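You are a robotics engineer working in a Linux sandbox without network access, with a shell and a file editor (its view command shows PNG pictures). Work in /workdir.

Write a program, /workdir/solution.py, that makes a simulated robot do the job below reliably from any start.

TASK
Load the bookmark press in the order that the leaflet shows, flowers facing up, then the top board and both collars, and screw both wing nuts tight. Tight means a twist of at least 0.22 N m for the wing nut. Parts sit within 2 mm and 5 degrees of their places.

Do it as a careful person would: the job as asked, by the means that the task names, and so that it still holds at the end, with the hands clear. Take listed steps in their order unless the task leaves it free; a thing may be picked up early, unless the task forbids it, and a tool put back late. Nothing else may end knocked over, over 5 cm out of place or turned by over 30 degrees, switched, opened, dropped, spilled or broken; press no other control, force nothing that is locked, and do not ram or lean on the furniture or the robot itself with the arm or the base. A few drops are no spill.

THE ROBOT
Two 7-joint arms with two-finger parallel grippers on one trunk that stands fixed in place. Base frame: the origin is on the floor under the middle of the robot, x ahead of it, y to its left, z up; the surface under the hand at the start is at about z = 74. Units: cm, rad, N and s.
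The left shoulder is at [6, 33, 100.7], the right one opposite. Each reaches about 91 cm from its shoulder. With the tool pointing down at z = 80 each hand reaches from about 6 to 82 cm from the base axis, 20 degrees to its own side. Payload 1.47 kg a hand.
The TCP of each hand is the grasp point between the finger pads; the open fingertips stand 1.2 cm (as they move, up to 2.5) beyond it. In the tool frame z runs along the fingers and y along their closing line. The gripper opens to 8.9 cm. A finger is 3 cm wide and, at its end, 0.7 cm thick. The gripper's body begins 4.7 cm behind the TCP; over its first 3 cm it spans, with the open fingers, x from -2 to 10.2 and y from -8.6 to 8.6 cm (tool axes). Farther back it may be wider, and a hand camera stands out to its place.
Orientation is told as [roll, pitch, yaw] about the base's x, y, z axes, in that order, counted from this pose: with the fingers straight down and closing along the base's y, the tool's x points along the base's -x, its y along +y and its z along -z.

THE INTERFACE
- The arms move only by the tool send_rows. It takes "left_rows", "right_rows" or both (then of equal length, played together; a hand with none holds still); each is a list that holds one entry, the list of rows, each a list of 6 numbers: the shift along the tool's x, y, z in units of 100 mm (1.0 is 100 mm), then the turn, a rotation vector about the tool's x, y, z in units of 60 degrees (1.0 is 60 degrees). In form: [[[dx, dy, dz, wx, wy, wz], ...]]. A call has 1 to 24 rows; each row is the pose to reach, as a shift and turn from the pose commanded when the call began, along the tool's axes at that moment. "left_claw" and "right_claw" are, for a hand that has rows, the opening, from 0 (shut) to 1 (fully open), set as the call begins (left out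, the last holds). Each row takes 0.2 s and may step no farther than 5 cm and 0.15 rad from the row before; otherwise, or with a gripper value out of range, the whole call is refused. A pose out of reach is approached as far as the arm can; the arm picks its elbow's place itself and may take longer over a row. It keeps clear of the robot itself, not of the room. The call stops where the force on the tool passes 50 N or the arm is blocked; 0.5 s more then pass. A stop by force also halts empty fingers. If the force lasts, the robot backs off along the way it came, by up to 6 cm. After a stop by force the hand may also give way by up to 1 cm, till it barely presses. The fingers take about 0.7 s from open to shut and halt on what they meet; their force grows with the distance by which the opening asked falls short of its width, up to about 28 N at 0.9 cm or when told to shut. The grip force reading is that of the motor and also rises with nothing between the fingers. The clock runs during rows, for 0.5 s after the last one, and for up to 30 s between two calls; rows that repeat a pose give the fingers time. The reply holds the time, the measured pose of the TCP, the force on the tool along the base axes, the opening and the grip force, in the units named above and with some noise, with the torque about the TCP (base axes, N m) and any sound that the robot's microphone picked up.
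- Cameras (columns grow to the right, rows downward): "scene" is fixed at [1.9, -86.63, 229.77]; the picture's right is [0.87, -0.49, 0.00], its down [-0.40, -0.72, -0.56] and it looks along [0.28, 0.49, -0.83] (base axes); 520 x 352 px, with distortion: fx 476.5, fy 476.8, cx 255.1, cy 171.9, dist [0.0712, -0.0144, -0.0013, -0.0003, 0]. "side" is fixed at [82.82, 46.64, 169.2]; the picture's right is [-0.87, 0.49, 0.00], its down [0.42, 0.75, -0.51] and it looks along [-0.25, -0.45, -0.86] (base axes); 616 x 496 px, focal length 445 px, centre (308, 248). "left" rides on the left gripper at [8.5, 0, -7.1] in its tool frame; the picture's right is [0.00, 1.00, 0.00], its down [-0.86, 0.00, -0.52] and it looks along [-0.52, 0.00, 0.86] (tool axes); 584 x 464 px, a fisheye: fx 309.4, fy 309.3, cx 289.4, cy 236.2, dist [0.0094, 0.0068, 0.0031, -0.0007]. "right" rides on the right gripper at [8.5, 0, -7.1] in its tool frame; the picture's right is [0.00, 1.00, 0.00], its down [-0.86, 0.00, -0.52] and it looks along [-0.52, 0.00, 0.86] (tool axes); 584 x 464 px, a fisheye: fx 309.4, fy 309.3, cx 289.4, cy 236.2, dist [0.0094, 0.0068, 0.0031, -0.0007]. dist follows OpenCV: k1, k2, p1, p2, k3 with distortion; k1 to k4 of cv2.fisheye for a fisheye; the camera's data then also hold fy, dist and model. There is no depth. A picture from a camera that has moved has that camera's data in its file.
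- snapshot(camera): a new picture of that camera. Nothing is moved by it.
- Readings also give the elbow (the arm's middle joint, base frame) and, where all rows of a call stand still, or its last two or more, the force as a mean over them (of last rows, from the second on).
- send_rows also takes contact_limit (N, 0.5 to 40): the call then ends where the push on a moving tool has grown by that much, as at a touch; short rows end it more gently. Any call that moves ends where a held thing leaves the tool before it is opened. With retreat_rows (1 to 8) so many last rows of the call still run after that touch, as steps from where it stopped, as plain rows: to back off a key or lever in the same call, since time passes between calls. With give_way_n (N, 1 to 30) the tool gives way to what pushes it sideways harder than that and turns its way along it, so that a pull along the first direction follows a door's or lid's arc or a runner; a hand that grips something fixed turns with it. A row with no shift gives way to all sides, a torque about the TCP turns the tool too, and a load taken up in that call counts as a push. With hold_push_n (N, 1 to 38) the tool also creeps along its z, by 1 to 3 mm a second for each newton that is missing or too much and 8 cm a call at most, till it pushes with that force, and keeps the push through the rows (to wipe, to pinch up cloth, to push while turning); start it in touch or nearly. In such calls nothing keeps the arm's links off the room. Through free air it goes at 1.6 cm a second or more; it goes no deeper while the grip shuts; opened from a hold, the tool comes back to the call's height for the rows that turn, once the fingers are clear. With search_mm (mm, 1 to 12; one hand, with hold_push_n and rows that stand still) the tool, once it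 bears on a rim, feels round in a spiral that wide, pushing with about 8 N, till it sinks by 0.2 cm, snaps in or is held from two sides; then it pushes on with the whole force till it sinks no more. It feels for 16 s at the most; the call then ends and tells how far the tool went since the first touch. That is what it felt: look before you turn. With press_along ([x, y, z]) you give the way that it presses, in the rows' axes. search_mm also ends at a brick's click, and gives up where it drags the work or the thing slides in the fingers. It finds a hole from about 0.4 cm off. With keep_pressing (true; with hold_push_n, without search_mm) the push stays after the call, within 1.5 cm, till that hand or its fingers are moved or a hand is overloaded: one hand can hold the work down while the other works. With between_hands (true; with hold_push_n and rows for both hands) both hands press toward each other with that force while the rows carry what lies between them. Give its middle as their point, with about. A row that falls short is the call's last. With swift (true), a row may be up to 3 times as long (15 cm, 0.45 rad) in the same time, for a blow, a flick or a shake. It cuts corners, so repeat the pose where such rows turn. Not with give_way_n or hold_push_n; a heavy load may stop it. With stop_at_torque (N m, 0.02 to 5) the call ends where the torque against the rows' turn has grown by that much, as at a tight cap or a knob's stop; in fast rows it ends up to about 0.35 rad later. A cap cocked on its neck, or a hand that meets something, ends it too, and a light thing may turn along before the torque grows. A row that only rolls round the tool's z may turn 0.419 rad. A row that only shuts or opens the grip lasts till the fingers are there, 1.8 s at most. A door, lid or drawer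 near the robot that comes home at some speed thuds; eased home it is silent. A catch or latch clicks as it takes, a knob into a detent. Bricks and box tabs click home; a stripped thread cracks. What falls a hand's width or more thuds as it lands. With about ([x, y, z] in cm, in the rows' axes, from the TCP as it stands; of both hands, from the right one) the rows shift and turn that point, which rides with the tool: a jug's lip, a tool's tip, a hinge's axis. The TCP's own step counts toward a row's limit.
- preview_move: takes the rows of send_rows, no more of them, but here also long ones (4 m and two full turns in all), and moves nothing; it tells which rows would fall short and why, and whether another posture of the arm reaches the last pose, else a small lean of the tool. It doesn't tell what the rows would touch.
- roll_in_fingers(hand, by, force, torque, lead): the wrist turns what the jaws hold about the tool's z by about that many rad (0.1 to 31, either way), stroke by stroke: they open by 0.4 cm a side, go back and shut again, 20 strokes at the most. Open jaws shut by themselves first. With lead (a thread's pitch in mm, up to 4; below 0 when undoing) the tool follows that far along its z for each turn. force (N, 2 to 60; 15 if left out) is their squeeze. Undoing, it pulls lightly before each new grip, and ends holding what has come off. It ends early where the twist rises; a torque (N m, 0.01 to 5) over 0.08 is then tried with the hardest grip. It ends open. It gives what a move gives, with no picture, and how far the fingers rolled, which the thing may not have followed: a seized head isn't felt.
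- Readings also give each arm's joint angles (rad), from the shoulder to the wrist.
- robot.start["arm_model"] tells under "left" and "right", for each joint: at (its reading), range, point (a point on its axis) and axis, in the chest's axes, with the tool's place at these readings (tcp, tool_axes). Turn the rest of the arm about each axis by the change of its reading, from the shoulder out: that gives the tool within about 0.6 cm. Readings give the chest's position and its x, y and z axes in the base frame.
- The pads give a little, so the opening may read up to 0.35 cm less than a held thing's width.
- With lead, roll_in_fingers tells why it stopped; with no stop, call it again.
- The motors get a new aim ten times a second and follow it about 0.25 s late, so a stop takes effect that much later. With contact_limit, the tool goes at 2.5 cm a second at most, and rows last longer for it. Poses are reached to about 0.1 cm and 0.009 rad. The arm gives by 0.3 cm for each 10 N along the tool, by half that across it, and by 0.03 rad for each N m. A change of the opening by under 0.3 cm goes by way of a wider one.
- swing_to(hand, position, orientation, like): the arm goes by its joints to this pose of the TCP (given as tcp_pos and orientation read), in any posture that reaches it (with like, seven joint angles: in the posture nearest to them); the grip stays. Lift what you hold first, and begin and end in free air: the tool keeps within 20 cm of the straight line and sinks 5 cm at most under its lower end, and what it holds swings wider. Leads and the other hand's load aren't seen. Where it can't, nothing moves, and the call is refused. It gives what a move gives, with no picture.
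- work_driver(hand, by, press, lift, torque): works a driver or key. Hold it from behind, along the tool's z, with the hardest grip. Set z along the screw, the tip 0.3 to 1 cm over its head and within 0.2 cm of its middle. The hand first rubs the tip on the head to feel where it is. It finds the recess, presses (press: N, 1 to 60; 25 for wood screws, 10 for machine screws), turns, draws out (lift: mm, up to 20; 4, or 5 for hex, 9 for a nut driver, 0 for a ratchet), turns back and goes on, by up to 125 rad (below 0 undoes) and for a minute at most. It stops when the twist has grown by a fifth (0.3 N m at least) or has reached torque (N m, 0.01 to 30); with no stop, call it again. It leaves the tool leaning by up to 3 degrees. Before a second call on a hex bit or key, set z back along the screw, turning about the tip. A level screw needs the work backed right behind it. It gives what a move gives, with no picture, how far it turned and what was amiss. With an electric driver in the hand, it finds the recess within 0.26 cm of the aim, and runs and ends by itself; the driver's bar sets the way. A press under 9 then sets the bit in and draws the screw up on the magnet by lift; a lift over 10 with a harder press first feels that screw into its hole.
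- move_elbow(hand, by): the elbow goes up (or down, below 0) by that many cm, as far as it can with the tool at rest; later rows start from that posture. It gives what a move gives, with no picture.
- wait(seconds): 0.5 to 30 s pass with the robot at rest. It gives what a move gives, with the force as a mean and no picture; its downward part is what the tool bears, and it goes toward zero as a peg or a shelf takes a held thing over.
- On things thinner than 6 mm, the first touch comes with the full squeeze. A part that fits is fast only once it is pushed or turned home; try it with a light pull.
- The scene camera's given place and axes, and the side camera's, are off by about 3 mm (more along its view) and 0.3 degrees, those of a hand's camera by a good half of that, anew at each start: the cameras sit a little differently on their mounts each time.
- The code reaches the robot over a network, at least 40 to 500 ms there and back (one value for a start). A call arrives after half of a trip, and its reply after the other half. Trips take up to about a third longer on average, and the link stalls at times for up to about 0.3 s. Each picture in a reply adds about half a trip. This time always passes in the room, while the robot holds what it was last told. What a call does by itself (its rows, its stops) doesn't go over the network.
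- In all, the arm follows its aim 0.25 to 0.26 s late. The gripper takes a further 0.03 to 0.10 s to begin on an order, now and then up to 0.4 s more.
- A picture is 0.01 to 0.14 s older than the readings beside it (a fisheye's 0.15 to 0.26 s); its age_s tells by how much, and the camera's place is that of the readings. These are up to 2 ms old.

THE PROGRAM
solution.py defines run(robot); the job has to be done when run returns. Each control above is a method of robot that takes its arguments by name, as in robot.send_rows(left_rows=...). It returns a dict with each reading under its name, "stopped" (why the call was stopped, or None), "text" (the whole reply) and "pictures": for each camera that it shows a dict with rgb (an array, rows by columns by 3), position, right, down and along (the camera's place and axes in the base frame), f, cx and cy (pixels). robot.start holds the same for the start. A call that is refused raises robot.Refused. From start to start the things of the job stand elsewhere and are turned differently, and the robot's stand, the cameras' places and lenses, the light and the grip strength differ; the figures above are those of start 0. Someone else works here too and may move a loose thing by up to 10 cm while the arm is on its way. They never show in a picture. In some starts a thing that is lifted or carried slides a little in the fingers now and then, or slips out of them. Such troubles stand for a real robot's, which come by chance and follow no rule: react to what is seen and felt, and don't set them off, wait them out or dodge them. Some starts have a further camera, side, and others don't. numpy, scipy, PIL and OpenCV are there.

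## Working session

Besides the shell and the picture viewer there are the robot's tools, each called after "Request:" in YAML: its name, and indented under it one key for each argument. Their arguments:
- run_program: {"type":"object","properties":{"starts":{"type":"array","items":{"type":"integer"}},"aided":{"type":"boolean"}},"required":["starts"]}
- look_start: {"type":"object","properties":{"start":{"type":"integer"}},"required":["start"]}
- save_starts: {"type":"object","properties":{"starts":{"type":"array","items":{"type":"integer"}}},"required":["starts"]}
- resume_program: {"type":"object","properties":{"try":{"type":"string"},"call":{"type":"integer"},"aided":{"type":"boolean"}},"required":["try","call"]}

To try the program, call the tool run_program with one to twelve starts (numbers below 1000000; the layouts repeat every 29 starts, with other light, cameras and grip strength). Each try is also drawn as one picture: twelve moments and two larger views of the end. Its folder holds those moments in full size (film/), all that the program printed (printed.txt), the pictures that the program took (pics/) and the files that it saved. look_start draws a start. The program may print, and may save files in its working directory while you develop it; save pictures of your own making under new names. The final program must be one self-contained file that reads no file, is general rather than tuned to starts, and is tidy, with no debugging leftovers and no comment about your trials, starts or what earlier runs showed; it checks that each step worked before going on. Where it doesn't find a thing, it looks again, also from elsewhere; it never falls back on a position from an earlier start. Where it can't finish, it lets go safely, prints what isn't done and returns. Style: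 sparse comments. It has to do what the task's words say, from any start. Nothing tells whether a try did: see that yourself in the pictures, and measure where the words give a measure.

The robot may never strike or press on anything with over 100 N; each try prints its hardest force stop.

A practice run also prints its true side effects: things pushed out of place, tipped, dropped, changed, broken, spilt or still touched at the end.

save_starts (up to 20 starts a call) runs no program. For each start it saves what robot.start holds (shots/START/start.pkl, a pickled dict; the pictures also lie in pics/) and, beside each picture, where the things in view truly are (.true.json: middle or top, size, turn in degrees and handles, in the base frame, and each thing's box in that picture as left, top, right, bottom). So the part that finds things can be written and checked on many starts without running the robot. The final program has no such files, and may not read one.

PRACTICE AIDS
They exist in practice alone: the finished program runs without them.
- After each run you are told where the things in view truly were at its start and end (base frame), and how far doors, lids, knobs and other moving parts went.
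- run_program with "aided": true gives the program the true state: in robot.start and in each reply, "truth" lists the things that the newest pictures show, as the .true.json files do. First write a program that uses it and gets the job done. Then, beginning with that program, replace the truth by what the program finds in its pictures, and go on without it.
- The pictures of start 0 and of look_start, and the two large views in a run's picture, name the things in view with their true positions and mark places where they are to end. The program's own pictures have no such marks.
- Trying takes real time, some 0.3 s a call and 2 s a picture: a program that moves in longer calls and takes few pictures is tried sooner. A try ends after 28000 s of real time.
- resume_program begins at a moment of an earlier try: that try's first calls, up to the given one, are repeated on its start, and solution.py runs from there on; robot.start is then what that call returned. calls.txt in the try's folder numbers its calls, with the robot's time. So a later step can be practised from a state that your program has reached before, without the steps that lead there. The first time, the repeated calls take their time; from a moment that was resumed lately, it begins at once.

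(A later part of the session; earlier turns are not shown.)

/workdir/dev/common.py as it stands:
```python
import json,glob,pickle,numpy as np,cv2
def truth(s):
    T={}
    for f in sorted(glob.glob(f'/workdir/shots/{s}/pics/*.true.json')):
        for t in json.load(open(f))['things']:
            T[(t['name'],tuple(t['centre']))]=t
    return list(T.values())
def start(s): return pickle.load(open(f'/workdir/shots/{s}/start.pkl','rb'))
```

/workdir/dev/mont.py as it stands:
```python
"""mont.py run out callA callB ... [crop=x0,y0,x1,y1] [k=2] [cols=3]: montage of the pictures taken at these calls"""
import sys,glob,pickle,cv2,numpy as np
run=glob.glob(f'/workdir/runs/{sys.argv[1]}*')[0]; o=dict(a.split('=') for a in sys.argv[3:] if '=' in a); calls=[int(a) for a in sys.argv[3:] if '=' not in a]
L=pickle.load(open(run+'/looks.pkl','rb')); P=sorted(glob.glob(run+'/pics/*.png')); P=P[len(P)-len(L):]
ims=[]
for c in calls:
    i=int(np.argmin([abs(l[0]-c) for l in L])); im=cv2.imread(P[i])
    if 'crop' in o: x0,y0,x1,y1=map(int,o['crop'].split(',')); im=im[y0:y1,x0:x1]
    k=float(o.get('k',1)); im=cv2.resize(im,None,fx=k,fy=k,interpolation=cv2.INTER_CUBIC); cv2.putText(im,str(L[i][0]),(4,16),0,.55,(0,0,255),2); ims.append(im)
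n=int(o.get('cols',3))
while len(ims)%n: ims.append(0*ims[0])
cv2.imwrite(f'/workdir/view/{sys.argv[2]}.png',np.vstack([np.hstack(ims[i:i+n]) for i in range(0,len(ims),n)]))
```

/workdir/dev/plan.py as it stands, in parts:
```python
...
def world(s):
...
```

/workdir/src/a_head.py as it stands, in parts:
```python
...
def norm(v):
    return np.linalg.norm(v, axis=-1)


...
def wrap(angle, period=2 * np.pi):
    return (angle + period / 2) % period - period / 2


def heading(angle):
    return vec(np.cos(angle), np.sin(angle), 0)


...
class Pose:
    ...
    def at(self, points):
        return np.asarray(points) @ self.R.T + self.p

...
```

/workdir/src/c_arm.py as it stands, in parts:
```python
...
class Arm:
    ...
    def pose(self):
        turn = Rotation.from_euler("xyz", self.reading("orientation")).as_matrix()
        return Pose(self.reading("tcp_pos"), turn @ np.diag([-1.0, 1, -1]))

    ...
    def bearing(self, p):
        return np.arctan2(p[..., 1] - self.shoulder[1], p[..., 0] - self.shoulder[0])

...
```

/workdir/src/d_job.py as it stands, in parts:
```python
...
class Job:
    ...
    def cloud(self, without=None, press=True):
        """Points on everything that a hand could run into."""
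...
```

```bash
cd /workdir; cat src/b_see.py
```

```text
# ---------------------------------------------------------------- seeing


class View:
    """A hand camera's picture. `fix` is that camera's mounting error, shared by its views."""

    def __init__(self, picture, fix, tool, opening):
        self.rgb, self.fix, self.tool = picture["rgb"].astype(np.float32), fix, tool
        u, _, v = np.linalg.svd(np.array([picture[k] for k in ("right", "down", "along")], float).T)
        self.given = Pose(picture["position"], u @ v)
        self.focal = vec(picture["f"], picture.get("fy", picture["f"]))
        self.centre = vec(picture["cx"], picture["cy"])
        self.lens = np.r_[np.array(picture["dist"])[3::-1], 1]
        rows, cols = np.indices(self.rgb.shape[:2])
        self.free = (np.hypot(cols - self.centre[0], rows - self.centre[1]) < 325).astype(np.uint8)
        self.free = cv2.copyMakeBorder(self.free[3:-3, 3:-3], 3, 3, 3, 3, cv2.BORDER_CONSTANT, value=0)
        inner, tip = opening / 2, fingertip(opening)
        self.hide(tool.at(grid([-2, 2], [-4, 0, 4], [-4.4, -6])))
        for side in (-1, 1):
            self.hide(tool.at(grid([-1.65, 1.65], [side * (inner - 0.1), side * (inner + 1.1)], [tip, tip - 4.5])))
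            knuckle = grid([-1.7, 1.7], [side * inner, side * (inner + 2.0)], [tip - 3.9])
            self.hide(tool.at(np.r_[knuckle, grid([-1.7, 1.7], [side * 2.5, side * 7.5], [-5.0, -6.0])]))

    @property
    def camera(self):
        return self.given * Pose(self.fix[:3], rot(*self.fix[3:]))

    def pixel(self, points):
        q = self.camera.local(points)
        r = np.hypot(q[..., 0], q[..., 1]) + 1e-9
        angle = np.minimum(np.arctan2(r, q[..., 2]), 1.5)
        return q[..., :2] * (angle * np.polyval(self.lens, angle ** 2) / r)[..., None] * self.focal + self.centre

    def hide(self, points):
        cv2.fillConvexPoly(self.free, cv2.convexHull(self.pixel(points).round().astype(np.int32)), 0)

    def read(self, image, pixels):
        pixels = pixels.astype(np.float32)
        return cv2.remap(image, pixels[..., 0], pixels[..., 1], cv2.INTER_LINEAR)

    def sees(self, points):
        return self.read(self.free, self.pixel(points)[None])[0] > 0

    def colours(self, points):
        """Log colours at those of the points that are in sight."""
        return np.log(self.read(self.rgb, self.pixel(points)[None])[0][self.sees(points)] + 10)


def line(a, b, count):
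    a, b = np.array(a, float), np.array(b, float)
    return a + (b - a) * ((np.arange(count) + 0.5) / count)[:, None], np.tile((b - a) / norm(b - a), (count, 1))


def arc(x, z, radius, count, middle=0.0, span=2 * np.pi):
    a = middle + span * ((np.arange(count) + 0.5) / count - 0.5)
    return np.c_[x + radius * np.cos(a), radius * np.sin(a), 0 * a + z], np.c_[-np.sin(a), np.cos(a), 0 * a]


def flanks(x, low, high, radius, eye, count):
    side = radius * heading(np.arctan2(eye[1], eye[0] - x) + np.pi / 2)
    return [line(vec(x, 0, low) + s * side, vec(x, 0, high) + s * side, count) for s in (-1, 1)]


def outline(kind, eye):
    """A part's edges as seen from `eye`, in its own axes: features of (points, tangents)."""
    if kind == "tip":
        return [arc(0, 0, TIP_R, 20)]
    if kind == "studs":
        return [arc(x, STUD_TOP, TIP_R, 16) if abs(eye[0] - x) + abs(eye[1]) < 0.45 * (eye[2] - STUD_TOP)
                else join(flanks(x, STUD_TOP - 1.6, STUD_TOP - 0.1, STUD_R, eye, 10)) for x in (-STUD_X, STUD_X)]
    length, width, height = SIZE[kind]
    facing = np.arctan2(eye[1], eye[0])
    if kind == "rest":
        return [join([line([x + d, y - 4, height], [x + d, y + 4, height], 8)
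                      for x in (-RAIL_X, RAIL_X) for d in (-0.38, 0.38)]) for y in SLOTS]
    if kind == "collar":
        return [arc(0, height, 1.0, 32), arc(0, height, 0.35, 14)]
    if kind == "nut":
        hub = [arc(0, HUB_TOP, HUB_R, 20, s * np.pi / 2, 2.4) for s in (-1, 1)]
        foot = [arc(0, 0, HUB_R, 5, facing + s * 0.7, 0.6) for s in (-1, 1)]
        wings = [[line([s * 0.7, y, 1.2], [s * 1.2, y, 2.0], 3) for y in (-0.15, 0.15)]
                 + [line([s * 1.2, y, 2.05], [s * 1.8, y, 2.0], 4) for y in (-0.15, 0.15)] for s in (-1, 1)]
        return [join(hub), join(foot)] + [join(w) for w in wings]
    bevel = 0.05 * (height > 1)
    x, y = length / 2 - bevel, width / 2 - bevel
    features = []
    for s in (-1, 1):
        for a, b, count, outside in (([-x + 0.3, s * y], [x - 0.3, s * y], 32, s * eye[1] > y),
                                     ([s * x, -y + 0.3], [s * x, y - 0.3], 14, s * eye[0] > x)):
            z = height / 2 if outside and height < 1 else height - bevel / 2
            features.append(line(a + [z], b + [z], count))
    if kind == "base":
        return features + outline("studs", eye)
    return features + [arc(s * STUD_X, height, HOLE_R, 12) for s in (-1, 1)]


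def join(features):
    return tuple(np.concatenate(part) for part in zip(*features))


def match_edges(view, thing, reach, faintest=0.03):
    """Searches `reach` pixels across each edge. Gives points, pixel errors, their gradients and features."""
    features = outline(thing.kind, thing.pose.local(view.camera.p))
    label = np.concatenate([np.full(len(f[0]), i) for i, f in enumerate(features)])
    local, tangents = join(features)
    points = thing.pose.at(local)
    pixels = view.pixel(points)
    slope = np.stack([view.pixel(points + 0.01 * axis) - pixels for axis in np.eye(3)], -1) / 0.01
    along = np.einsum("nij,nj->ni", slope, tangents @ thing.pose.R.T)
    along /= norm(along)[:, None] + 1e-9
    across = along[:, ::-1] * [1, -1]
    steps = np.arange(-reach - 1, reach + 1.01, 0.5)
    probes = pixels[:, None] + across[:, None] * steps[:, None]
    profile = sum(view.read(view.rgb, probes + k * along[:, None]) for k in (-0.8, 0, 0.8)) / 3
    strength = norm(tint((profile[:, 2:] - profile[:, :-2]) / (profile.mean(1, keepdims=True) + 25)))
    a, b, c = strength[:, :-2], strength[:, 1:-1], strength[:, 2:]
    peaks = np.sqrt(b) * (b >= a) * (b > c) * np.exp(-0.8 * (steps[2:-2] / reach) ** 2)
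    pick = np.arange(len(points)), peaks.argmax(1)
    error = steps[2:-2][pick[1]] + 0.25 * (a - c)[pick] / np.minimum((a - 2 * b + c)[pick], -1e-6)
    error[(b[pick] < faintest) | (peaks[pick] == 0)] = 99
    seen = view.read(view.free, probes[:, [0, len(steps) // 2, -1]]).all(1)
    return points[seen], error[seen], np.einsum("ni,nij->nj", across, slope)[seen], label[seen]


def tint(change):
    """Weighs a relative change of colour: hue counts for more than brightness, which the wood grain varies."""
    return 1.4 * (change - 0.55 * change.mean(-1, keepdims=True))


def support(view, thing):
    """For each feature in sight, the share of it that the picture bears out."""
    _, error, _, label = match_edges(view, thing, 3, 0.055)
    return {i: np.mean(abs(error[label == i]) < 1.1) for i in set(label) if (label == i).sum() > 4}


def pose_rows(points, gradient, pose):
    return np.c_[gradient @ pose.R, np.cross(points - pose.p, gradient) @ pose.R]


def weights(error, reach):
    return (abs(error) < 50) / (1 + (error / (0.25 * reach)) ** 2) / 0.6 ** 2


FLAT = vec(9, 9, 0.01, 0.001, 0.001, 1)
LOOSE = vec(9, 9, 1, 0.3, 0.1, 1)


def refine(views, thing, slack=FLAT, reaches=(7, 7, 5, 4, 3, 2, 2)):
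    """Fits the part's pose to the pictures; `slack` is how far it may be off along and about its own axes."""
    thing, total = Thing(thing.kind, thing.pose, thing.score), np.zeros(6)
    for reach in reaches:
        points, error, gradient, _ = join([match_edges(view, thing, reach) for view in views])
        rows, w = pose_rows(points, gradient, thing.pose), weights(error, reach)
        stiffness = np.diag(1 / slack ** 2)
        step = np.linalg.solve(rows.T * w @ rows + stiffness + np.eye(6), rows.T * w @ error - stiffness @ total)
        thing.pose, total = thing.pose * Pose(step[:3], rot(*step[3:])), total + step
    return thing


def calibrate(views, things):
    """Adjusts both cameras' mounting errors together with the poses of level parts."""
    fixes = list({id(v.fix): v.fix for v in views}.values())
    slot = {id(f): 6 * i for i, f in enumerate(fixes + things)}
    slack = np.r_[np.tile([0.3] * 3 + [0.004] * 3, len(fixes)), np.tile(FLAT / 3, len(things))]
    total = np.r_[np.concatenate(fixes), np.zeros(6 * len(things))]
    for reach in (8, 7, 6, 5, 4, 3, 3, 2, 2, 2):
        lhs, rhs = np.diag(1 / slack ** 2), -total / slack ** 2
        for view, thing in itertools.product(views, things):
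            points, error, gradient, _ = match_edges(view, thing, reach)
            rows = np.c_[-pose_rows(points, gradient, view.camera), pose_rows(points, gradient, thing.pose)]
            index = np.r_[slot[id(view.fix)] + np.arange(6), slot[id(thing)] + np.arange(6)]
            w = weights(error, reach)
            lhs[np.ix_(index, index)] += rows.T * w @ rows
            rhs[index] += rows.T * w @ error
        steps = np.linalg.solve(lhs, rhs).reshape(-1, 6)
        total += steps.ravel()
        for fix, step in zip(fixes, steps):
            fix += step
        for thing, step in zip(things, steps[len(fixes):]):
            thing.pose = thing.pose * Pose(step[:3], rot(*step[3:]))


class Plan:
    """A picture redrawn from above at height z, as a field of edge directions."""
    PAD = 45

    def __init__(self, view, z, cell, soft):
        self.z, self.cell = z, cell
        eye = view.camera.p
        span = min(48.0, 2.0 * (eye[2] - z))
        low, high = np.maximum(eye[:2] - span, [15, -75]), np.minimum(eye[:2] + span, [108, 75])
        x, y = np.meshgrid(*(np.arange(a, b, cell) for a, b in zip(low, high)))
        self.points = np.stack([x, y, 0 * x + z], -1)
        pixels = view.pixel(self.points)
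        seen = view.read(view.free, pixels) * (norm(self.points[..., :2] - eye[:2]) < span)
        self.seen = cv2.erode(seen, np.ones((3, 3))) > 0
        image = cv2.GaussianBlur(view.read(cv2.GaussianBlur(view.rgb, (0, 0), 0.6), pixels), (0, 0), 0.7)
        image = tint(np.log(image + 25))
        slope = (cv2.Sobel(image, -1, 0, 1) - 1j * cv2.Sobel(image, -1, 1, 0)) / 8
        field = (slope ** 2).sum(-1) / ((abs(slope) ** 2).sum(-1) + soft ** 2) * self.seen
        self.field = [np.pad(cv2.GaussianBlur(part.astype(np.float32), (0, 0), 0.6), self.PAD)
                      for part in (field.real, field.imag)]

    def response(self, points, tangents):
        """How well a feature fits at each place of the plan."""
        rows, cols = self.seen.shape
        total = np.zeros((rows, cols), np.float32)
        for (j, i), (x, y) in zip(np.rint(points[:, :2] / self.cell).astype(int) + self.PAD, tangents[:, :2]):
            c, s = (part[i:i + rows, j:j + cols] for part in self.field)
            total += cv2.addWeighted(c, x * x - y * y, s, 2 * x * y, 0)
        return np.maximum(total / len(points), 0) + 0.03

    def candidates(self, features, yaws, floor, apart):
        """The places and yaws at which all the features fit, best first."""
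        maps = np.array([np.prod([self.response(p @ rot(0, 0, yaw).T, t @ rot(0, 0, yaw).T) for p, t in features], 0)
                         for yaw in yaws])
        best = maps.max(0) ** (1 / len(features))
        peaks = (best > floor) & (best == cv2.dilate(best, np.ones((int(apart / self.cell) | 1,) * 2)))
        found = [(best[i, j], self.points[i, j], yaws[maps[:, i, j].argmax()]) for i, j in np.argwhere(peaks)]
        return sorted(found, key=lambda f: -f[0])[:16]


def rectangle(kind):
    x, y = SIZE[kind][0] / 2, SIZE[kind][1] / 2
    return ([line([-x, s * y, 0], [x, s * y, 0], 14) for s in (-1, 1)]
            + [line([s * x, -y, 0], [s * x, y, 0], 6) for s in (-1, 1)])


def hues(colours):
    """Green and blue against red."""
    return colours[..., 1] - colours[..., 0], colours[..., 2] - colours[..., 0]


def plate_kind(view, pose, height):
    """Tells the plates apart by their flowers and colour; None where the picture doesn't show it."""
    face, middle, rims = (view.colours(pose.at(grid(np.linspace(-x, x, 40), ys, [height])))
                          for x, ys in ((7.5, np.linspace(-2, 2, 11)), (3, [-0.5, 0, 0.5]), (3, [-2.3, 2.3])))
    if len(face) < 300 or min(len(middle), len(rims)) < 40:
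        return None
    green, blue = hues(face)
    if np.mean((green < -0.25) & (blue > green + 0.35)) > 0.1:
        return "white"
    leaves = np.mean((green > 0.05) & (blue < green - 0.25))
    if np.percentile(blue, 40) > -0.3 and np.mean(blue < green - 0.3) > 0.03:
        return "pink" if leaves > 0.11 else "blue"
    if leaves > 0.11:
        return "pink"
    if np.median(middle[:, 1]) < np.median(rims[:, 1]) - 0.35:
        return "board"
    if np.median(face[:, 0]) > np.log(255):
        return None
    return "felt" if np.median(blue) > -0.45 else "card"


def quality(view, thing, hidden=0):
    """The share of the part's outline that the picture bears out; 0 if more than `hidden` features are unseen."""
    shares = list(support(view, thing).values())
    if len(shares) < len(outline(thing.kind, UP)) - hidden:
        return 0.0
    return float(np.mean(shares))


def borne_out(view, plate):
    return quality(view, plate, hidden=1) > 0.75 and min(support(view, plate).values()) > 0.25


def lay_flat(views, thing):
    """Refits a plate as lying level, if it nearly does so on the table or on a rest."""
    for z in (TABLE, TABLE + RAIL_TOP):
        if abs(thing.pose.p[2] - z) < 0.5 and thing.pose.tilt < 0.2:
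            flat = Thing(thing.kind, level(*thing.pose.p[:2], z, thing.pose.yaw), thing.score)
            flat = refine(views, flat, FLAT, (5, 4, 3, 2, 2))
            misfit = [np.minimum(abs(join([match_edges(v, t, 3) for v in views])[1]), 1.5).mean() for t in (flat, thing)]
            if misfit[0] < misfit[1] + 0.08:
                return flat
    return thing


def spot_plates(view):
    plan, found = Plan(view, TABLE + 1.6, 0.3, 0.07), []
    for _, p, yaw in plan.candidates(rectangle("card"), np.arange(60) * np.pi / 60, 0.24, 2.5):
        plate = refine([view], Thing("card", level(*p[:2], p[2] - 0.4, yaw)), LOOSE, (4, 4, 3, 3, 2, 2))
        kind = quality(view, plate) > 0.7 and plate_kind(view, plate.pose, 0.4)
        if kind:
            plate = Thing(kind, plate.pose * Pose([0, 0, 0.4 - SIZE[kind][2]]))
            plate = lay_flat([view], refine([view], plate, LOOSE, (4, 3, 3, 2, 2)))
            shares = support(view, plate)
            plate.score = quality(view, plate)
            if plate.score > 0.8 and min(shares.values()) > 0.3 and -0.7 < plate.pose.p[2] - TABLE < 8:
                found.append(plate)
    return distinct(found)


def spot_fallen(views, kind, about):
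    """Plates of that kind round about a place, however they lie."""
    found = []
    for view in views:
        places = Plan(view, TABLE + 2, 0.3, 0.07).candidates(rectangle(kind), np.arange(60) * np.pi / 60, 0.12, 1.8)
        for (_, p, yaw), roll in itertools.product(places, (0, 0.55, -0.55)):
            if norm((p - about)[:2]) < 16:
                guess = Thing(kind, level(*p, yaw) * Pose([0, 0, -0.4], rot(roll, 0, 0)))
                plate = refine(views, guess, vec(9, 9, 2, 0.4, 0.2, 1), (16, 14, 12, 10, 8, 6, 4, 3, 2))
                plate.score = np.mean([quality(other, plate, 3) for other in views])
                if plate.score > 0.65:
                    found.append(plate)
    found = [lay_flat(views, plate) for plate in distinct(found, coincide)]
    return [plate for plate in found if sum(looks_like(view, plate) for view in views) > len(views) / 2]


def looks_like(view, plate):
    """False if the face is that of another kind of plate. Bare wood and card look alike, and at times felt."""
    alike = {"base": ("card",), "card": ("felt",), "felt": ("card",)}.get(plate.kind, ())
    return plate_kind(view, plate.pose, plate.size[2]) in (plate.kind, None, *alike)


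def spot_press(view, kind="base", z=TABLE):
    """The press, by its uppermost part, which is of that kind and has its underside at z."""
    plan, found = Plan(view, z + SIZE[kind][2], 0.3, 0.07), []
    for _, p, yaw in plan.candidates(rectangle(kind), np.arange(60) * np.pi / 60, 0.24, 2.5):
        top = refine([view], Thing(kind, level(*p[:2], z, yaw)), FLAT, (5, 4, 3, 3, 2, 2))
        studs = 1.0 if kind == "board" else quality(view, Thing("studs", top.pose.raised_to(TABLE)), 1)
        top.score = (2 * edge_share(view, top) + studs) / 3
        if top.score > 0.75 and looks_like(view, top):
            found.append(top)
    return distinct(found)


def edge_share(view, plate):
    """How well the picture bears out a plate's sides and ends, of which one may be out of sight."""
    shares = [share for feature, share in support(view, plate).items() if feature < 4]
    return float(np.mean(shares)) if len(shares) > 2 else 0.0


def spot_tip(view, expected, reach=0.45):
    """Where the bright tip of a stud is, seen from above; None if it isn't near the expected place."""
    shifts = grid(*[np.arange(-reach, reach + 0.01, 0.03)] * 2, [0])
    disc, rim = (view.read(view.rgb, view.pixel(expected + shifts[:, None] + ring)).min(-1) for ring in
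                 (np.r_[arc(0, 0, 0.16, 10)[0], arc(0, 0, 0.06, 3)[0]], arc(0, 0, 0.275, 16)[0]))
    score = np.log((np.percentile(disc, 20, axis=1) + 20) / (np.percentile(rim, 75, axis=1) + 20))
    tip = refine([view], Thing("tip", Pose(expected + shifts[score.argmax()])), FLAT, (2, 2, 2))
    debug("tip", tip.pose.p - expected, score.max(), quality(view, tip))  #DBG
    return tip.pose.p if score.max() > 0.15 and score.max() + quality(view, tip) > 0.8 else None


def wing_yaw(view, nut):
    """The yaw at which the most grey lies where the tops of the wings would be."""
    tops = np.array([[s * x, 0, z] for s in (-1, 1) for x, z in ((0.9, 1.6), (1.1, 1.9), (1.35, 2.1), (1.6, 2.05))])
    yaws = np.arange(45) * np.pi / 45
    points = np.array([(Pose(nut.pose.p, nut.pose.R @ rot(0, 0, nut_yaw))).at(tops) for nut_yaw in yaws])
    blue = np.log(view.read(view.rgb, view.pixel(points)) + 10) @ vec(-0.7, 0, 1)
    return yaws[blue.mean(1).argmax()]


def small_kind(view, p):
    """Whether the ring round `p` is brass or steel, as against what lies about it."""
    ring, about = view.colours(p + arc(0, 0, 0.52, 16)[0]), view.colours(p + arc(0, 0, 2.3, 24)[0])
    if len(ring) < 12 or len(about) < 12:
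        return None
    green, blue = hues(np.median(ring, 0))
    table_green, table_blue = hues(np.median(about, 0))
    if not (-0.55 < table_green < -0.03 and table_blue < -0.15):
        return None
    if np.median(ring[:, :2]) > np.log(255):
        return "glare"
    if blue - green < table_blue - table_green - 0.12 or (green > table_green + 0.1 and blue < green - 0.3):
        return "collar"
    return "nut" if blue > table_blue + 0.2 and blue > -0.45 else None


def spot_small(view):
    plan, found = Plan(view, TABLE + 0.95, 0.12, 0.1), []
    for kind, radius in (("collar", 1.0), ("nut", HUB_R)):
        rings = [arc(0, 0, radius, 8, a, np.pi / 2) for a in np.arange(4) * np.pi / 2] + [arc(0, 0, 0.33, 8)]
        for score, p, _ in plan.candidates(rings, [0], 0.3, 1.5):
            if small_kind(view, p) in (kind, "glare"):
                part = Thing(kind, level(*p[:2], TABLE))
                if kind == "nut":
                    part.pose = level(*p[:2], TABLE, wing_yaw(view, part))
                part = refine([view], part, FLAT, (3, 3, 2, 2))
                part.score = score + 0.3 * quality(view, part)
                if part.score > 0.55:
                    found.append(part)
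    return distinct(found)


def same_place(a, b):
    return a.small == b.small and norm((a.pose.p - b.pose.p)[:2]) < (1.5 if a.small else 3.5)


def coincide(a, b):
    return norm(a.pose.p - b.pose.p) < 0.8 and abs(wrap(a.pose.yaw - b.pose.yaw, np.pi)) < 0.06


def distinct(things, same=same_place):
    """Keeps the best of those that claim the same place."""
    kept = []
    for thing in sorted(things, key=lambda t: -t.score):
        if not any(same(thing, other) for other in kept):
            kept.append(thing)
    return kept


def spot_rests(views, plates):
    """The rests under the plates that lie on rails."""
    rests = []
    for plate in plates:
        if abs(plate.pose.p[2] - TABLE - RAIL_TOP) < 0.15 and plate.pose.tilt < 0.02:
            for y in SLOTS:
                rest = Thing("rest", (plate.pose * Pose([0, -y, 0])).raised_to(TABLE))
                slots = rest.pose.at(grid([0], SLOTS, [RAIL_TOP]))
                shares = [support(view, rest) for view in views]
                rest.score = sum(2.0 if min(norm(p.pose.p - slot) for p in plates) < 0.8
                                 else np.mean([s[i] for s in shares if i in s] or [0]) for i, slot in enumerate(slots))
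                rests.append(rest)
    kept = []
    for rest in sorted(rests, key=lambda t: -t.score):
        if rest.score > 4.5 and all(norm(rest.pose.p - other.pose.p) > 27 for other in kept):
            kept.append(rest)
    return kept


def spot_leaflet(views):
    """The middle of the leaflet's lower edge: a long step from wood to white paper."""
    cell = 0.5
    x, y = np.meshgrid(np.arange(60, 105, cell), np.arange(-65, 65, cell))
    white, count = np.zeros(x.shape), np.full(x.shape, 0.1)
    for view in views:
        pixels = view.pixel(np.stack([x, y, 0 * x + TABLE], -1))
        seen = view.read(view.free, pixels)
        white += seen * (hues(np.log(view.read(view.rgb, pixels) + 10))[1] > -0.33)
        count += seen
    best = (0.5, None)
    for yaw in np.linspace(-0.3, 0.3, 21):
        kernel = np.zeros((111, 111))
        for xs, ys, weight in (([0.5, 1], np.arange(-20.5, 21, cell), 1), ([-0.5, -1], np.arange(-20.5, 21, cell), -0.7),
                               ([0.5, 1], [-24, -23, -22, 22, 23, 24], -0.3)):
            index = np.rint(level(0, 0, 0, yaw).at(grid(xs, ys, [0]))[:, 1::-1] / cell).astype(int) + 55
            np.add.at(kernel, tuple(index.T), weight / len(index))
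        score = cv2.filter2D(white / count, -1, kernel, borderType=cv2.BORDER_CONSTANT)
        if score.max() > best[0]:
            best = score.max(), level(x.flat[score.argmax()], y.flat[score.argmax()], TABLE, yaw)
    return best[1]
```

```bash
cd /workdir; python dev/mont.py 015_start71 a 151 152 154 155 cols=2 k=1; python dev/mont.py 015_start51 b 206 208 210 216 221 223 cols=3 k=0.8; grep -n "searched\|LOST\|DONE" runs/015_start65/log.txt | cut -c1-150; cat dev/plan.py dev/data.py
```

```text
53:[49] DONE felt
73:[64] DONE pink
93:[79] DONE card
115:[96] DONE white
136:[112] DONE card
156:[127] DONE blue
177:[143] DONE felt
196:[177] searched board []
import sys; sys.path.insert(0,'/workdir/dev')
from data import *
from common import truth, start
import types,time,itertools
S.debug=lambda *a:None
def world(s):
    tr=truth(s); rb=types.SimpleNamespace(start=start(s)); job=Job(rb)
    T=things(tr); job.base=[t for t in T if t.kind=='base'][0]; job.loose=[t for t in T if t.kind!='base']
    for t in job.loose: t.score=2
    job.rests=[Thing('rest',level(*t['centre'][:2],74,np.radians(t['yaw']))) for t in tr if t['name']=='layer rest']
    L=[t for t in tr if t['name']=='leaflet']
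    job.leaflet=level(L[0]['centre'][0]-9.65,L[0]['centre'][1],74) if L else None
    job.active=job.arms[0]
    return job
if __name__=='__main__':
  for s in (map(int,sys.argv[1:]) if sys.argv[1:] else range(29)):
    job=world(s); t0=time.time(); out=[]
    studs=[job.base.pose.at([e*STUD_X,0,STUD_TOP+4.2]) for e in (-1,1)]
    sp=[max(a.spare_reach(p,pointing_down(p,0).R) for a in job.arms) for p in studs]
    for kind in ORDER+('collar','collar','nut','nut'):
        parts=[t for t in job.loose if t.kind==kind]
        if not parts: out.append(kind+':unseen')
        else:
            pl=[(job.straight_way(t),t) for t in parts]; ok=[p for p in pl if p[0]]
            if ok:
                (a,g),t=ok[0]
                if g.cost>0: out.append('%s:c%.1f'%(kind,g.cost))
            else:
                pl=[(next(job.takes(t,False),None),t) for t in parts]; ok=[p for p in pl if p[0]]; t=parts[0]
                if not ok: out.append(kind+':NOGRIP')
                else:
                    (a,g),t=ok[0]; a.held=Thing(kind,g.pose.inv()); T=t.pose*g.pose
                    a.reply=dict(a.reply); a.reply[a.side+'_tcp_pos']=T.p; a.reply[a.side+'_orientation']=Rotation.from_matrix(T.R@np.diag([-1.,1,-1])).as_euler('xyz'); a.reply[a.side+'_opening']=g.width
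                    job.loose.remove(t); p=next((q for q in itertools.islice(job.free_places(a),300) if job.straight_way(Thing(kind,q))),None); job.loose.append(t); a.held=None
                    out.append('%s:re(c%.1f sk%.1f %s)'%(kind,g.cost,g.skew,'ok' if p else 'NOPLACE'))
            job.loose.remove(t)
        if kind in ('collar','nut'):
            e=min(job.on_stud,key=lambda e:len(job.on_stud[e])); job.on_stud[e].append(kind)
        else: job.layers.append(kind)
    print(s,'%.0fs'%(time.time()-t0),job.base.pose.p[:2],'%.0f'%np.degrees(job.base.pose.yaw),'stud spare',np.round(sp,1),'L' if job.leaflet else '-',' '.join(out),flush=True)
import sys,pickle,numpy as np,cv2,glob,importlib.util,types
sys.path.insert(0,'/workdir/dev')
S=types.ModuleType('S'); exec(compile(''.join(open(f).read() for f in sorted(glob.glob('/workdir/src/*.py'))),'src','exec'),S.__dict__)
globals().update({k:v for k,v in S.__dict__.items() if not k.startswith('__')})
np.set_printoptions(precision=2,suppress=True,linewidth=170)
NAMES={'press base':'base','felt pad':'felt','pink blotter':'pink','white blotter':'white','blue blotter':'blue','corrugated card':'card','top board':'board','brass collar':'collar','wing nut':'nut'}
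def tool(r,h): return Pose(r[h+'_tcp_pos'],Rotation.from_euler('xyz',r[h+'_orientation']).as_matrix()@np.diag([-1.,1,-1]))
def things(tr):
    out=[]
    for t in tr:
        if t['name'] in NAMES:
            k=NAMES[t['name']]; z=t['foot_top_z'][0]
            if k=='board': z=t['centre'][2]-.6
            th=Thing(k,level(*t['centre'][:2],z,np.radians(t['yaw']))); th.t=t; out.append(th)
    return out
def load(s,run='006'):
    D=pickle.load(open(glob.glob(f'/workdir/runs/{run}_start{s}/D.pkl')[0],'rb')); fix={'left':np.zeros(6),'right':np.zeros(6)}; V=[]
    for d in D:
        v=View(d['pic'],fix[d['h']],tool(d['r'],d['h']),d['r'][d['h']+'_opening']); v.tag=d['tag']; v.h=d['h']; v.truth=things(d['truth']); V.append(v)
    return V,fix
def draw(v,ths,k=2,load=0):
    im=cv2.resize(v.rgb[...,::-1].astype(np.uint8),None,fx=k,fy=k,interpolation=cv2.INTER_CUBIC)
    cs,_=cv2.findContours(cv2.resize(v.free,None,fx=k,fy=k,interpolation=cv2.INTER_NEAREST),cv2.RETR_LIST,cv2.CHAIN_APPROX_SIMPLE); cv2.drawContours(im,cs,-1,(255,128,0),1)
    for t in ths:
        P,e,_,_=match_edges(v,t,3)
        for u,x in zip(v.pixel(P),e): cv2.circle(im,tuple(int(a) for a in ((u+.5)*k-.5)*8),8,(0,255,0) if abs(x)<1.1 else (0,0,255),-1,cv2.LINE_AA,3)
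    return im
def loadcal(s):
    V,fix=load(s); f,T=pickle.load(open(f'/tmp/cal{s}.pkl','rb'))
    for h in fix: fix[h][:]=f[h]
    return V,[Thing(k,Pose(p,R)) for k,p,R in T]
S.debug=lambda *a:None
```

View /workdir/view/a.png

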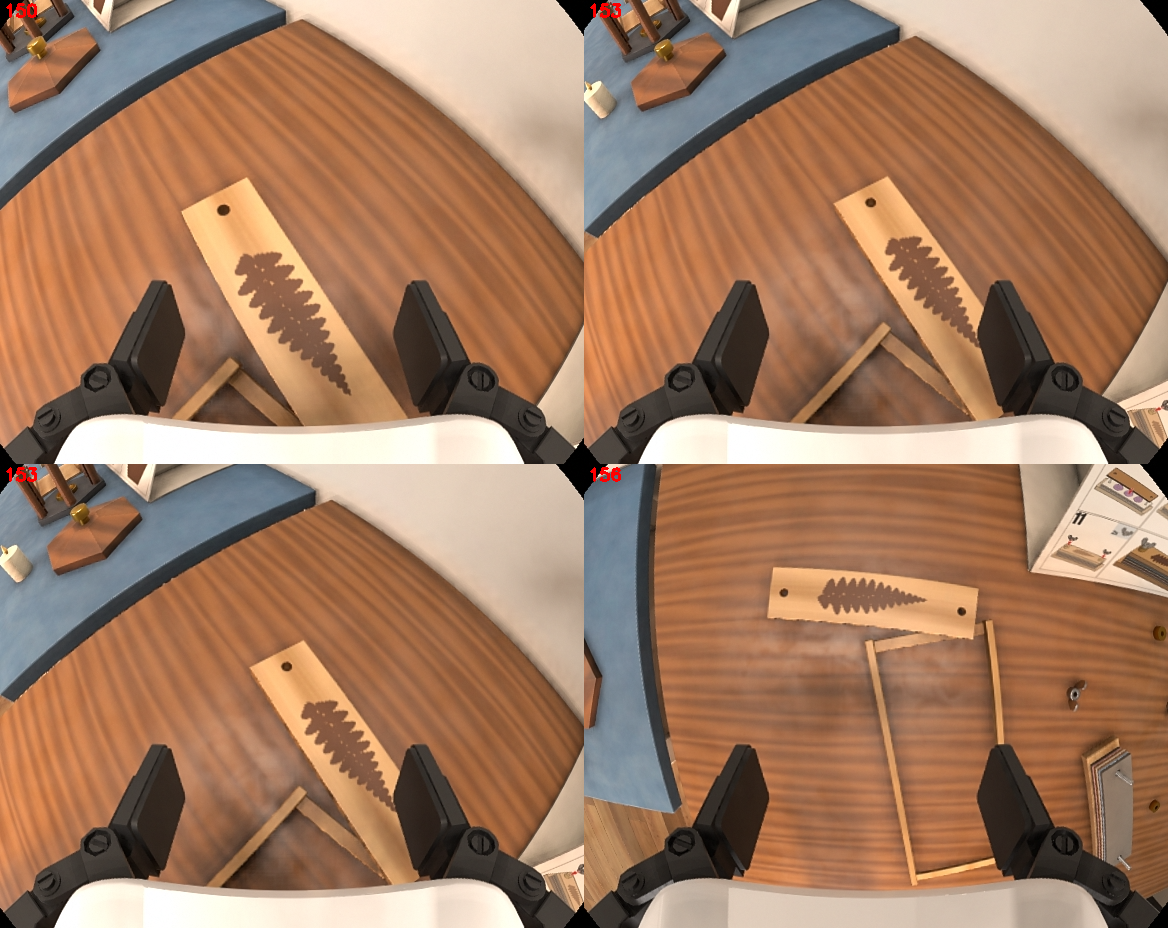

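View /workdir/view/b.png

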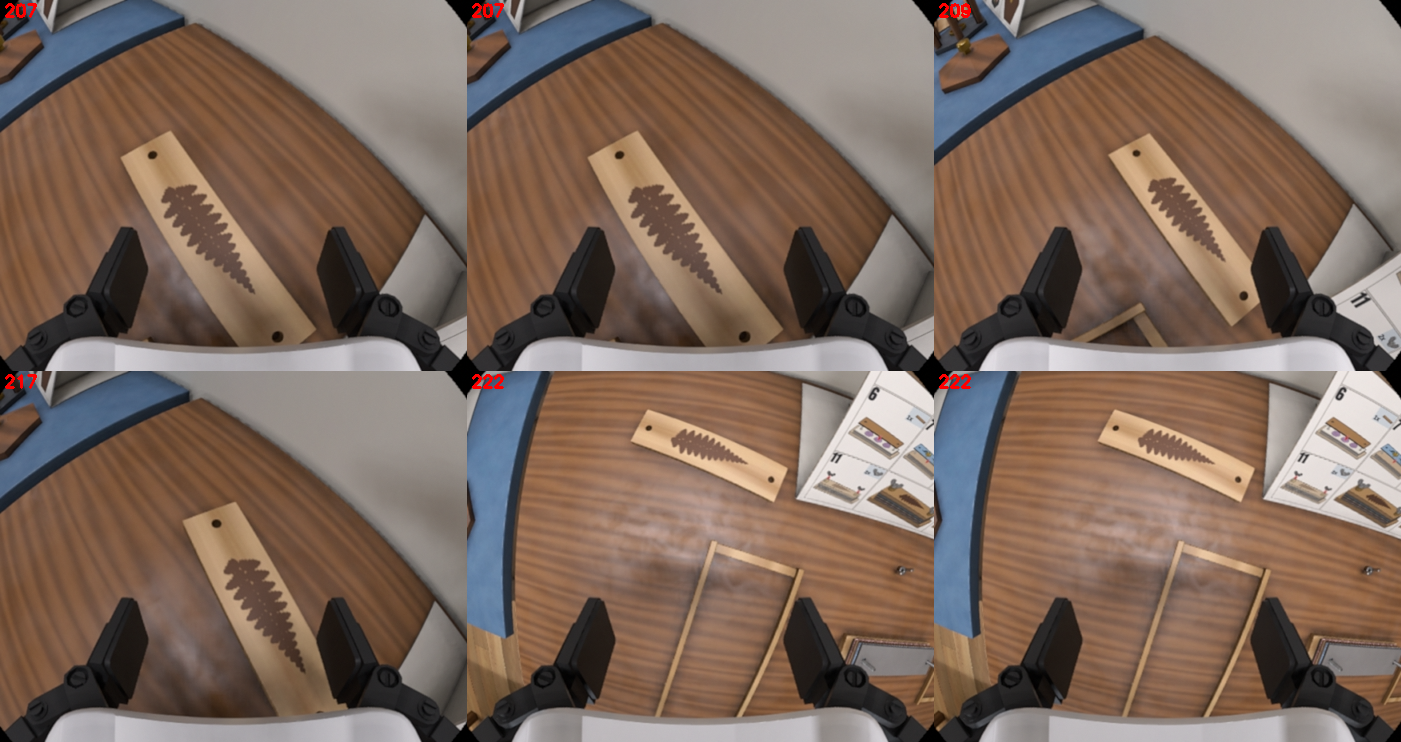

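```bash
cd /workdir; grep -h "fetch board" runs/01[345]*/log.txt | cut -c1-140 | uniq | head -8; for s in 57 69; do n=$(grep -n "fetch board" runs/015_start$s/log.txt | head -1 | cut -d: -f1); tail -n +$n runs/015_start$s/log.txt | cut -c1-165 | head -16; done; cat > /tmp/geo.py <<'EOF'
import sys; sys.path.insert(0,'/workdir/dev')
from plan import *
ims=[]
for s in range(29):
    job=world(s); b=[t for t in job.loose if t.kind=='board']
    if not b: print(s,'no board'); continue
    b=b[0]; arm=min(job.arms,key=lambda a:norm(a.shoulder-b.pose.p))
    d=norm((b.pose.p-arm.shoulder)[:2]); al=np.degrees(wrap(b.pose.yaw-arm.bearing(b.pose.p),np.pi))
    print(s,b.pose.p,'d %.0f alpha %.0f'%(d,al),{k:v for k,v in b.t.items() if k in('tilt','tipped','foot_top_z')})
    if d>73:
        k=5; im=np.full((k*75,k*80,3),255,np.uint8)
        def px(P): return np.c_[(70-P[:,1])*k if b.pose.p[1]>0 else (10-P[:,1])*k,(105-P[:,0])*k].astype(np.int32)
        job.loose=[t for t in job.loose if t.small or t is b]
        for u in px(job.cloud()): cv2.circle(im,tuple(map(int,u)),1,(90,90,90),-1)
        cv2.polylines(im,[px(b.pose.at(np.array([[-10.3,-2.6,0],[10.3,-2.6,0],[10.3,2.6,0],[-10.3,2.6,0]])))],True,(0,0,255),2)
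        for r in (72.5,80,87): cv2.polylines(im,[px(np.array([arm.shoulder+r*heading(a) for a in np.linspace(-1,1,60)]))],False,(255,150,0),1)
        cv2.putText(im,str(s),(4,20),0,.7,(0,0,255),2); ims.append(cv2.copyMakeBorder(im,1,1,1,1,0))
while len(ims)%4: ims.append(0*ims[0])
cv2.imwrite('/workdir/view/geo.png',np.vstack([np.hstack(ims[i:i+4]) for i in range(0,len(ims),4)]))
EOF
python /tmp/geo.py
```

```text
[140] fetch board [74.659 25.348 75.25 ] left True cost 0.000 skew 0 [0.    0.    2.435]
[282] fetch board [65.874 28.934 75.206] left True cost 0.000 skew 0 [0.    0.    2.435]
[199] fetch board [72.025 20.953 75.204] left True cost 0.000 skew 0 [-0.    -0.     2.435]
[140] fetch board [86.48  26.364 74.269] left False cost 1.510 skew 0 [ 2.244 -0.     2.814]
[157] fetch board [73.146 23.49  75.204] left True cost 0.000 skew 0 [-0.    -0.     2.435]
[139] fetch board [69.182 21.27  75.215] left True cost 0.000 skew 0 [0.    0.    2.435]
[204] fetch board [90.256 45.357 74.035] left False cost 8.580 skew -0.550 [-3.008  0.643  2.945]
[215] fetch board [90.299 45.333 74.148] left False cost 8.120 skew -0.550 [-0.708  0.643  2.945]
[139] fetch board [83.104 36.64  74.019] left False cost 3.350 skew 0.200 [0.155 0.031 2.887]
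[140]  mv l 15 [83.   36.83 81.86] err [-0.01  0.06 -0.05] op 8.87 F [-0.6 -0.6 -0.1] Tz 0.02 sag 0.43 J7 -1.59 {left_claw:1.000} 
[142]  mv l 8 [78.34 34.94 85.84] err [-0.03  0.01 -0.06] op 8.87 F [-0.8 -0.4 -0.9] Tz 0.00 sag 0.36 J7 -1.70 {left_claw:1.000} 
[144]  mv l 8 [83.05 36.78 81.83] err [ 0.04  0.   -0.07] op 8.87 F [-0.5  0.1  0.1] Tz -0.03 sag 0.49 J7 -1.59 {left_claw:1.000} 
[144] seen board [83.064 36.684 74.159] [-0.04   0.044  0.14 ] dyaw 0.002 tilt 0.015 {0:1.000 1:1.000 2:1.000 4:1.000}
[145]  mv l 8 [82.97 36.72 79.51] err [ 0.03 -0.1   0.07] op 7.36 F [ 0.1  0.3 -0.4] Tz 0.02 sag 0.44 J7 -1.63 {left_claw:0.825} 
[146]  mv l 8 [82.94 36.7  76.99] err [ 0.   -0.12 -0.05] op 7.36 F [-0.5 -0.3 -0.1] Tz 0.02 sag 0.50 J7 -1.65 {contact_limit:4.000} 
[147]  mv l 4 [82.96 36.72 77.15] err [ 0.02 -0.1   0.11] op 5.35 F [0.1 1.  2.7] Tz -0.02 sag 0.44 J7 -1.65 {left_claw:0.000} 
[148]  mv l 9 [83.02 36.76 79.53] err [ 0.08 -0.06 -0.01] op 5.35 F [ 0.   0.  -0.9] Tz 0.00 sag 0.41 J7 -1.64  
[149] held board q 0.381 [-1.762  0.     2.419] rv [-0.    -0.655  0.   ] {0:1.000 1:0.786 2:0.083 4:0.167}
[150] restage [71.821 34.442 75.202]
[151]  mv l 10 [71.82 34.53 80.17] err [ 0.02  0.01 -0.02] op 5.35 F [-0.5 -0.2  0. ] Tz 0.01 sag 0.28 J7 -2.06  
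[152] held board q 0.388 [-1.762  0.     2.419] rv [-0.    -0.655  0.   ] {0:0.947 1:0.786 2:0.087 4:0.250}
[154]  mv l 2 [71.77 34.56 79.72] err [-0.03  0.04  0.03] op 5.35 F [-0.2  0.3 -0.8] Tz -0.01 sag 0.27 J7 -2.07  
[155]  mv l 6 [71.75 34.55 78.37] err [-0.05  0.03  0.28] op 5.35 F [ 0.8 -0.4  0.6] Tz 0.00 sag 0.29 J7 -2.08 {contact_limit:3} stopped in row 6 (left hand): the fo
[157]  mv l 4 [71.75 34.55 78.37] err [-0.05  0.03  0.01] op 6.83 F [-0.4  0.1  0.2] Tz 0.00 sag 0.29 J7 -2.08 {left_claw:0.773} 
[141] fetch board [82.023 30.129 75.107] left False cost 2.100 skew 0.000 [0.03  0.444 2.015]
[142]  mv l 20 [81.53 30.38 82.13] err [ 0.01 -0.01  0.04] op 8.83 F [ 0.1  0.9 -0.1] Tz 0.03 sag 0.48 J7 1.35 {left_claw:1.000} 
[144]  mv l 8 [76.53 30.71 86.06] err [-0.01 -0.06 -0.04] op 8.83 F [-0.5 -0.5 -0.1] Tz 0.02 sag 0.44 J7 1.27 {left_claw:1.000} 
[146]  mv l 8 [81.49 30.4  82.09] err [-0.03  0.01 -0.01] op 8.83 F [-0.7  0.   0.7] Tz -0.01 sag 0.53 J7 1.33 {left_claw:1.000} 
[146] seen board [81.981 30.14  75.235] [-0.043  0.011  0.128] dyaw 0.000 tilt 0.096 {0:1.000 1:1.000 2:1.000 3:1.000 4:0.583 5:1.000}
[147]  mv l 8 [81.52 30.34 79.62] err [ 0.03 -0.05 -0.  ] op 6.68 F [-0.1 -0.7 -0.5] Tz 0.01 sag 0.51 J7 1.34 {left_claw:0.745} 
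[148]  mv l 7 [81.5  30.33 77.29] err [ 0.01 -0.06  0.07] op 6.68 F [-0.8 -0.4  0.1] Tz -0.02 sag 0.54 J7 1.33 {contact_limit:4.000} 
[149]  mv l 4 [81.5  30.33 77.25] err [ 0.01 -0.05  0.02] op 5.36 F [0.  0.3 0.7] Tz -0.02 sag 0.52 J7 1.33 {left_claw:0.000} 
[150]  mv l 9 [81.53 30.38 79.67] err [ 0.04 -0.   -0.06] op 5.36 F [ 0.   0.5 -0.3] Tz -0.02 sag 0.53 J7 1.34  
[151] held board q 0.966 [ 1.79  -0.072  2.38 ] rv [ 0.    -0.114 -0.008] {0:0.947 2:1.000}
[151] restage [72.158 21.892 75.202]
[152]  mv l 10 [72.25 19.78 79.34] err [-0.   -0.07 -0.03] op 5.36 F [ 0.   0.4 -0.7] Tz -0.04 sag 0.48 J7 1.63  
[153] held board q 0.969 [ 1.787 -0.097  2.404] rv [ 0.    -0.113 -0.007] {0:0.952 2:1.000}
[154]  mv l 2 [72.26 19.79 78.91] err [-0.02 -0.06  0.02] op 5.36 F [-0.3  0.4 -1.2] Tz 0.00 sag 0.50 J7 1.63  
[155]  mv l 6 [72.37 19.83 78.  ] err [ 0.09 -0.02  0.71] op 5.36 F [0.1 0.6 1.4] Tz -0.03 sag 0.49 J7 1.63 {contact_limit:3} stopped in row 5 (left hand): the force
[157]  mv l 4 [72.31 19.86 78.  ] err [0.02 0.01 0.02] op 6.90 F [ 0.  -0.5 -0.7] Tz 0.03 sag 0.48 J7 1.63 {left_claw:0.774} 
0 [74.7 25.4 75.2] d 69 alpha 87 {'tilt': 0, 'foot_top_z': [75.2, 76.4]}
1 [70.3 43.9 75.2] d 65 alpha 51 {'tilt': 8, 'foot_top_z': [74.0, 77.6]}
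2 [73.  24.7 75.2] d 68 alpha -80 {'tilt': 0, 'foot_top_z': [75.2, 76.4]}
3 [62.8 35.8 75.2] d 57 alpha 66 {'tilt': 0, 'foot_top_z': [75.2, 76.4]}
4 [67.6 37.1 75.2] d 62 alpha 86 {'tilt': 0, 'foot_top_z': [75.2, 76.4]}
5 [88.1 21.3 74. ] d 83 alpha 37 {'tilt': 0, 'foot_top_z': [74.0, 75.2]}
6 [81.9 42.8 74. ] d 77 alpha -83 {'tilt': 0, 'foot_top_z': [74.0, 75.2]}
7 [83.4 25.9 74.7] d 78 alpha -83 {'tilt': 15, 'foot_top_z': [74.0, 76.5]}
8 [72.1 21.  75.2] d 67 alpha -85 {'tilt': 0, 'foot_top_z': [75.2, 76.4]}
9 [76.1 44.4 74. ] d 71 alpha 63 {'tilt': 0, 'foot_top_z': [74.0, 75.2]}
10 [79.7 39.4 74. ] d 74 alpha -52 {'tilt': 0, 'foot_top_z': [74.0, 75.2]}
11 [82.1 30.2 75. ] d 76 alpha 88 {'tilt': 6, 'foot_top_z': [74.0, 77.3]}
12 [84.5 31.1 74. ] d 79 alpha -55 {'tilt': 0, 'foot_top_z': [74.0, 75.2]}
13 [86.8 31.8 74.3] d 81 alpha 84 {'tilt': 3, 'foot_top_z': [74.0, 75.8]}
14 [86.5 26.4 74.3] d 81 alpha 2 {'tilt': 1, 'foot_top_z': [74.0, 75.7]}
15 [69.2 21.2 75.2] d 64 alpha 86 {'tilt': 0, 'foot_top_z': [75.2, 76.4]}
16 [81.  32.4 74. ] d 75 alpha -42 {'tilt': 0, 'foot_top_z': [74.0, 75.2]}
17 [65.9 28.9 75.2] d 60 alpha 84 {'tilt': 0, 'foot_top_z': [75.2, 76.4]}
18 [82.  36.  74.3] d 76 alpha 36 {'tilt': 1, 'foot_top_z': [74.0, 75.7]}
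19 [75.4 40.  75. ] d 70 alpha 78 {'tilt': 5, 'foot_top_z': [74.0, 77.2]}
20 [75.3 30.  75.2] d 69 alpha -84 {'tilt': 0, 'foot_top_z': [75.2, 76.4]}
21 [80.3 38.1 74.9] d 74 alpha -11 {'tilt': 22, 'foot_top_z': [74.0, 77.1]}
22 [90.2 45.4 74. ] d 85 alpha 76 {'tilt': 0, 'foot_top_z': [74.0, 75.2]}
23 [82.3 25.1 74.3] d 77 alpha 8 {'tilt': 2, 'foot_top_z': [74.0, 75.9]}
24 [74.7 21.  75.2] d 70 alpha -86 {'tilt': 0, 'foot_top_z': [75.2, 76.4]}
25 [69.6 20.1 75.2] d 65 alpha 84 {'tilt': 0, 'foot_top_z': [75.2, 76.4]}
26 [86.2 32.  74. ] d 80 alpha 47 {'tilt': 0, 'foot_top_z': [74.0, 75.2]}
27 [66.8 34.  75.2] d 61 alpha -86 {'tilt': 0, 'foot_top_z': [75.2, 76.4]}
28 [83.1 36.6 74. ] d 77 alpha -71 {'tilt': 0, 'foot_top_z': [74.0, 75.2]}
```

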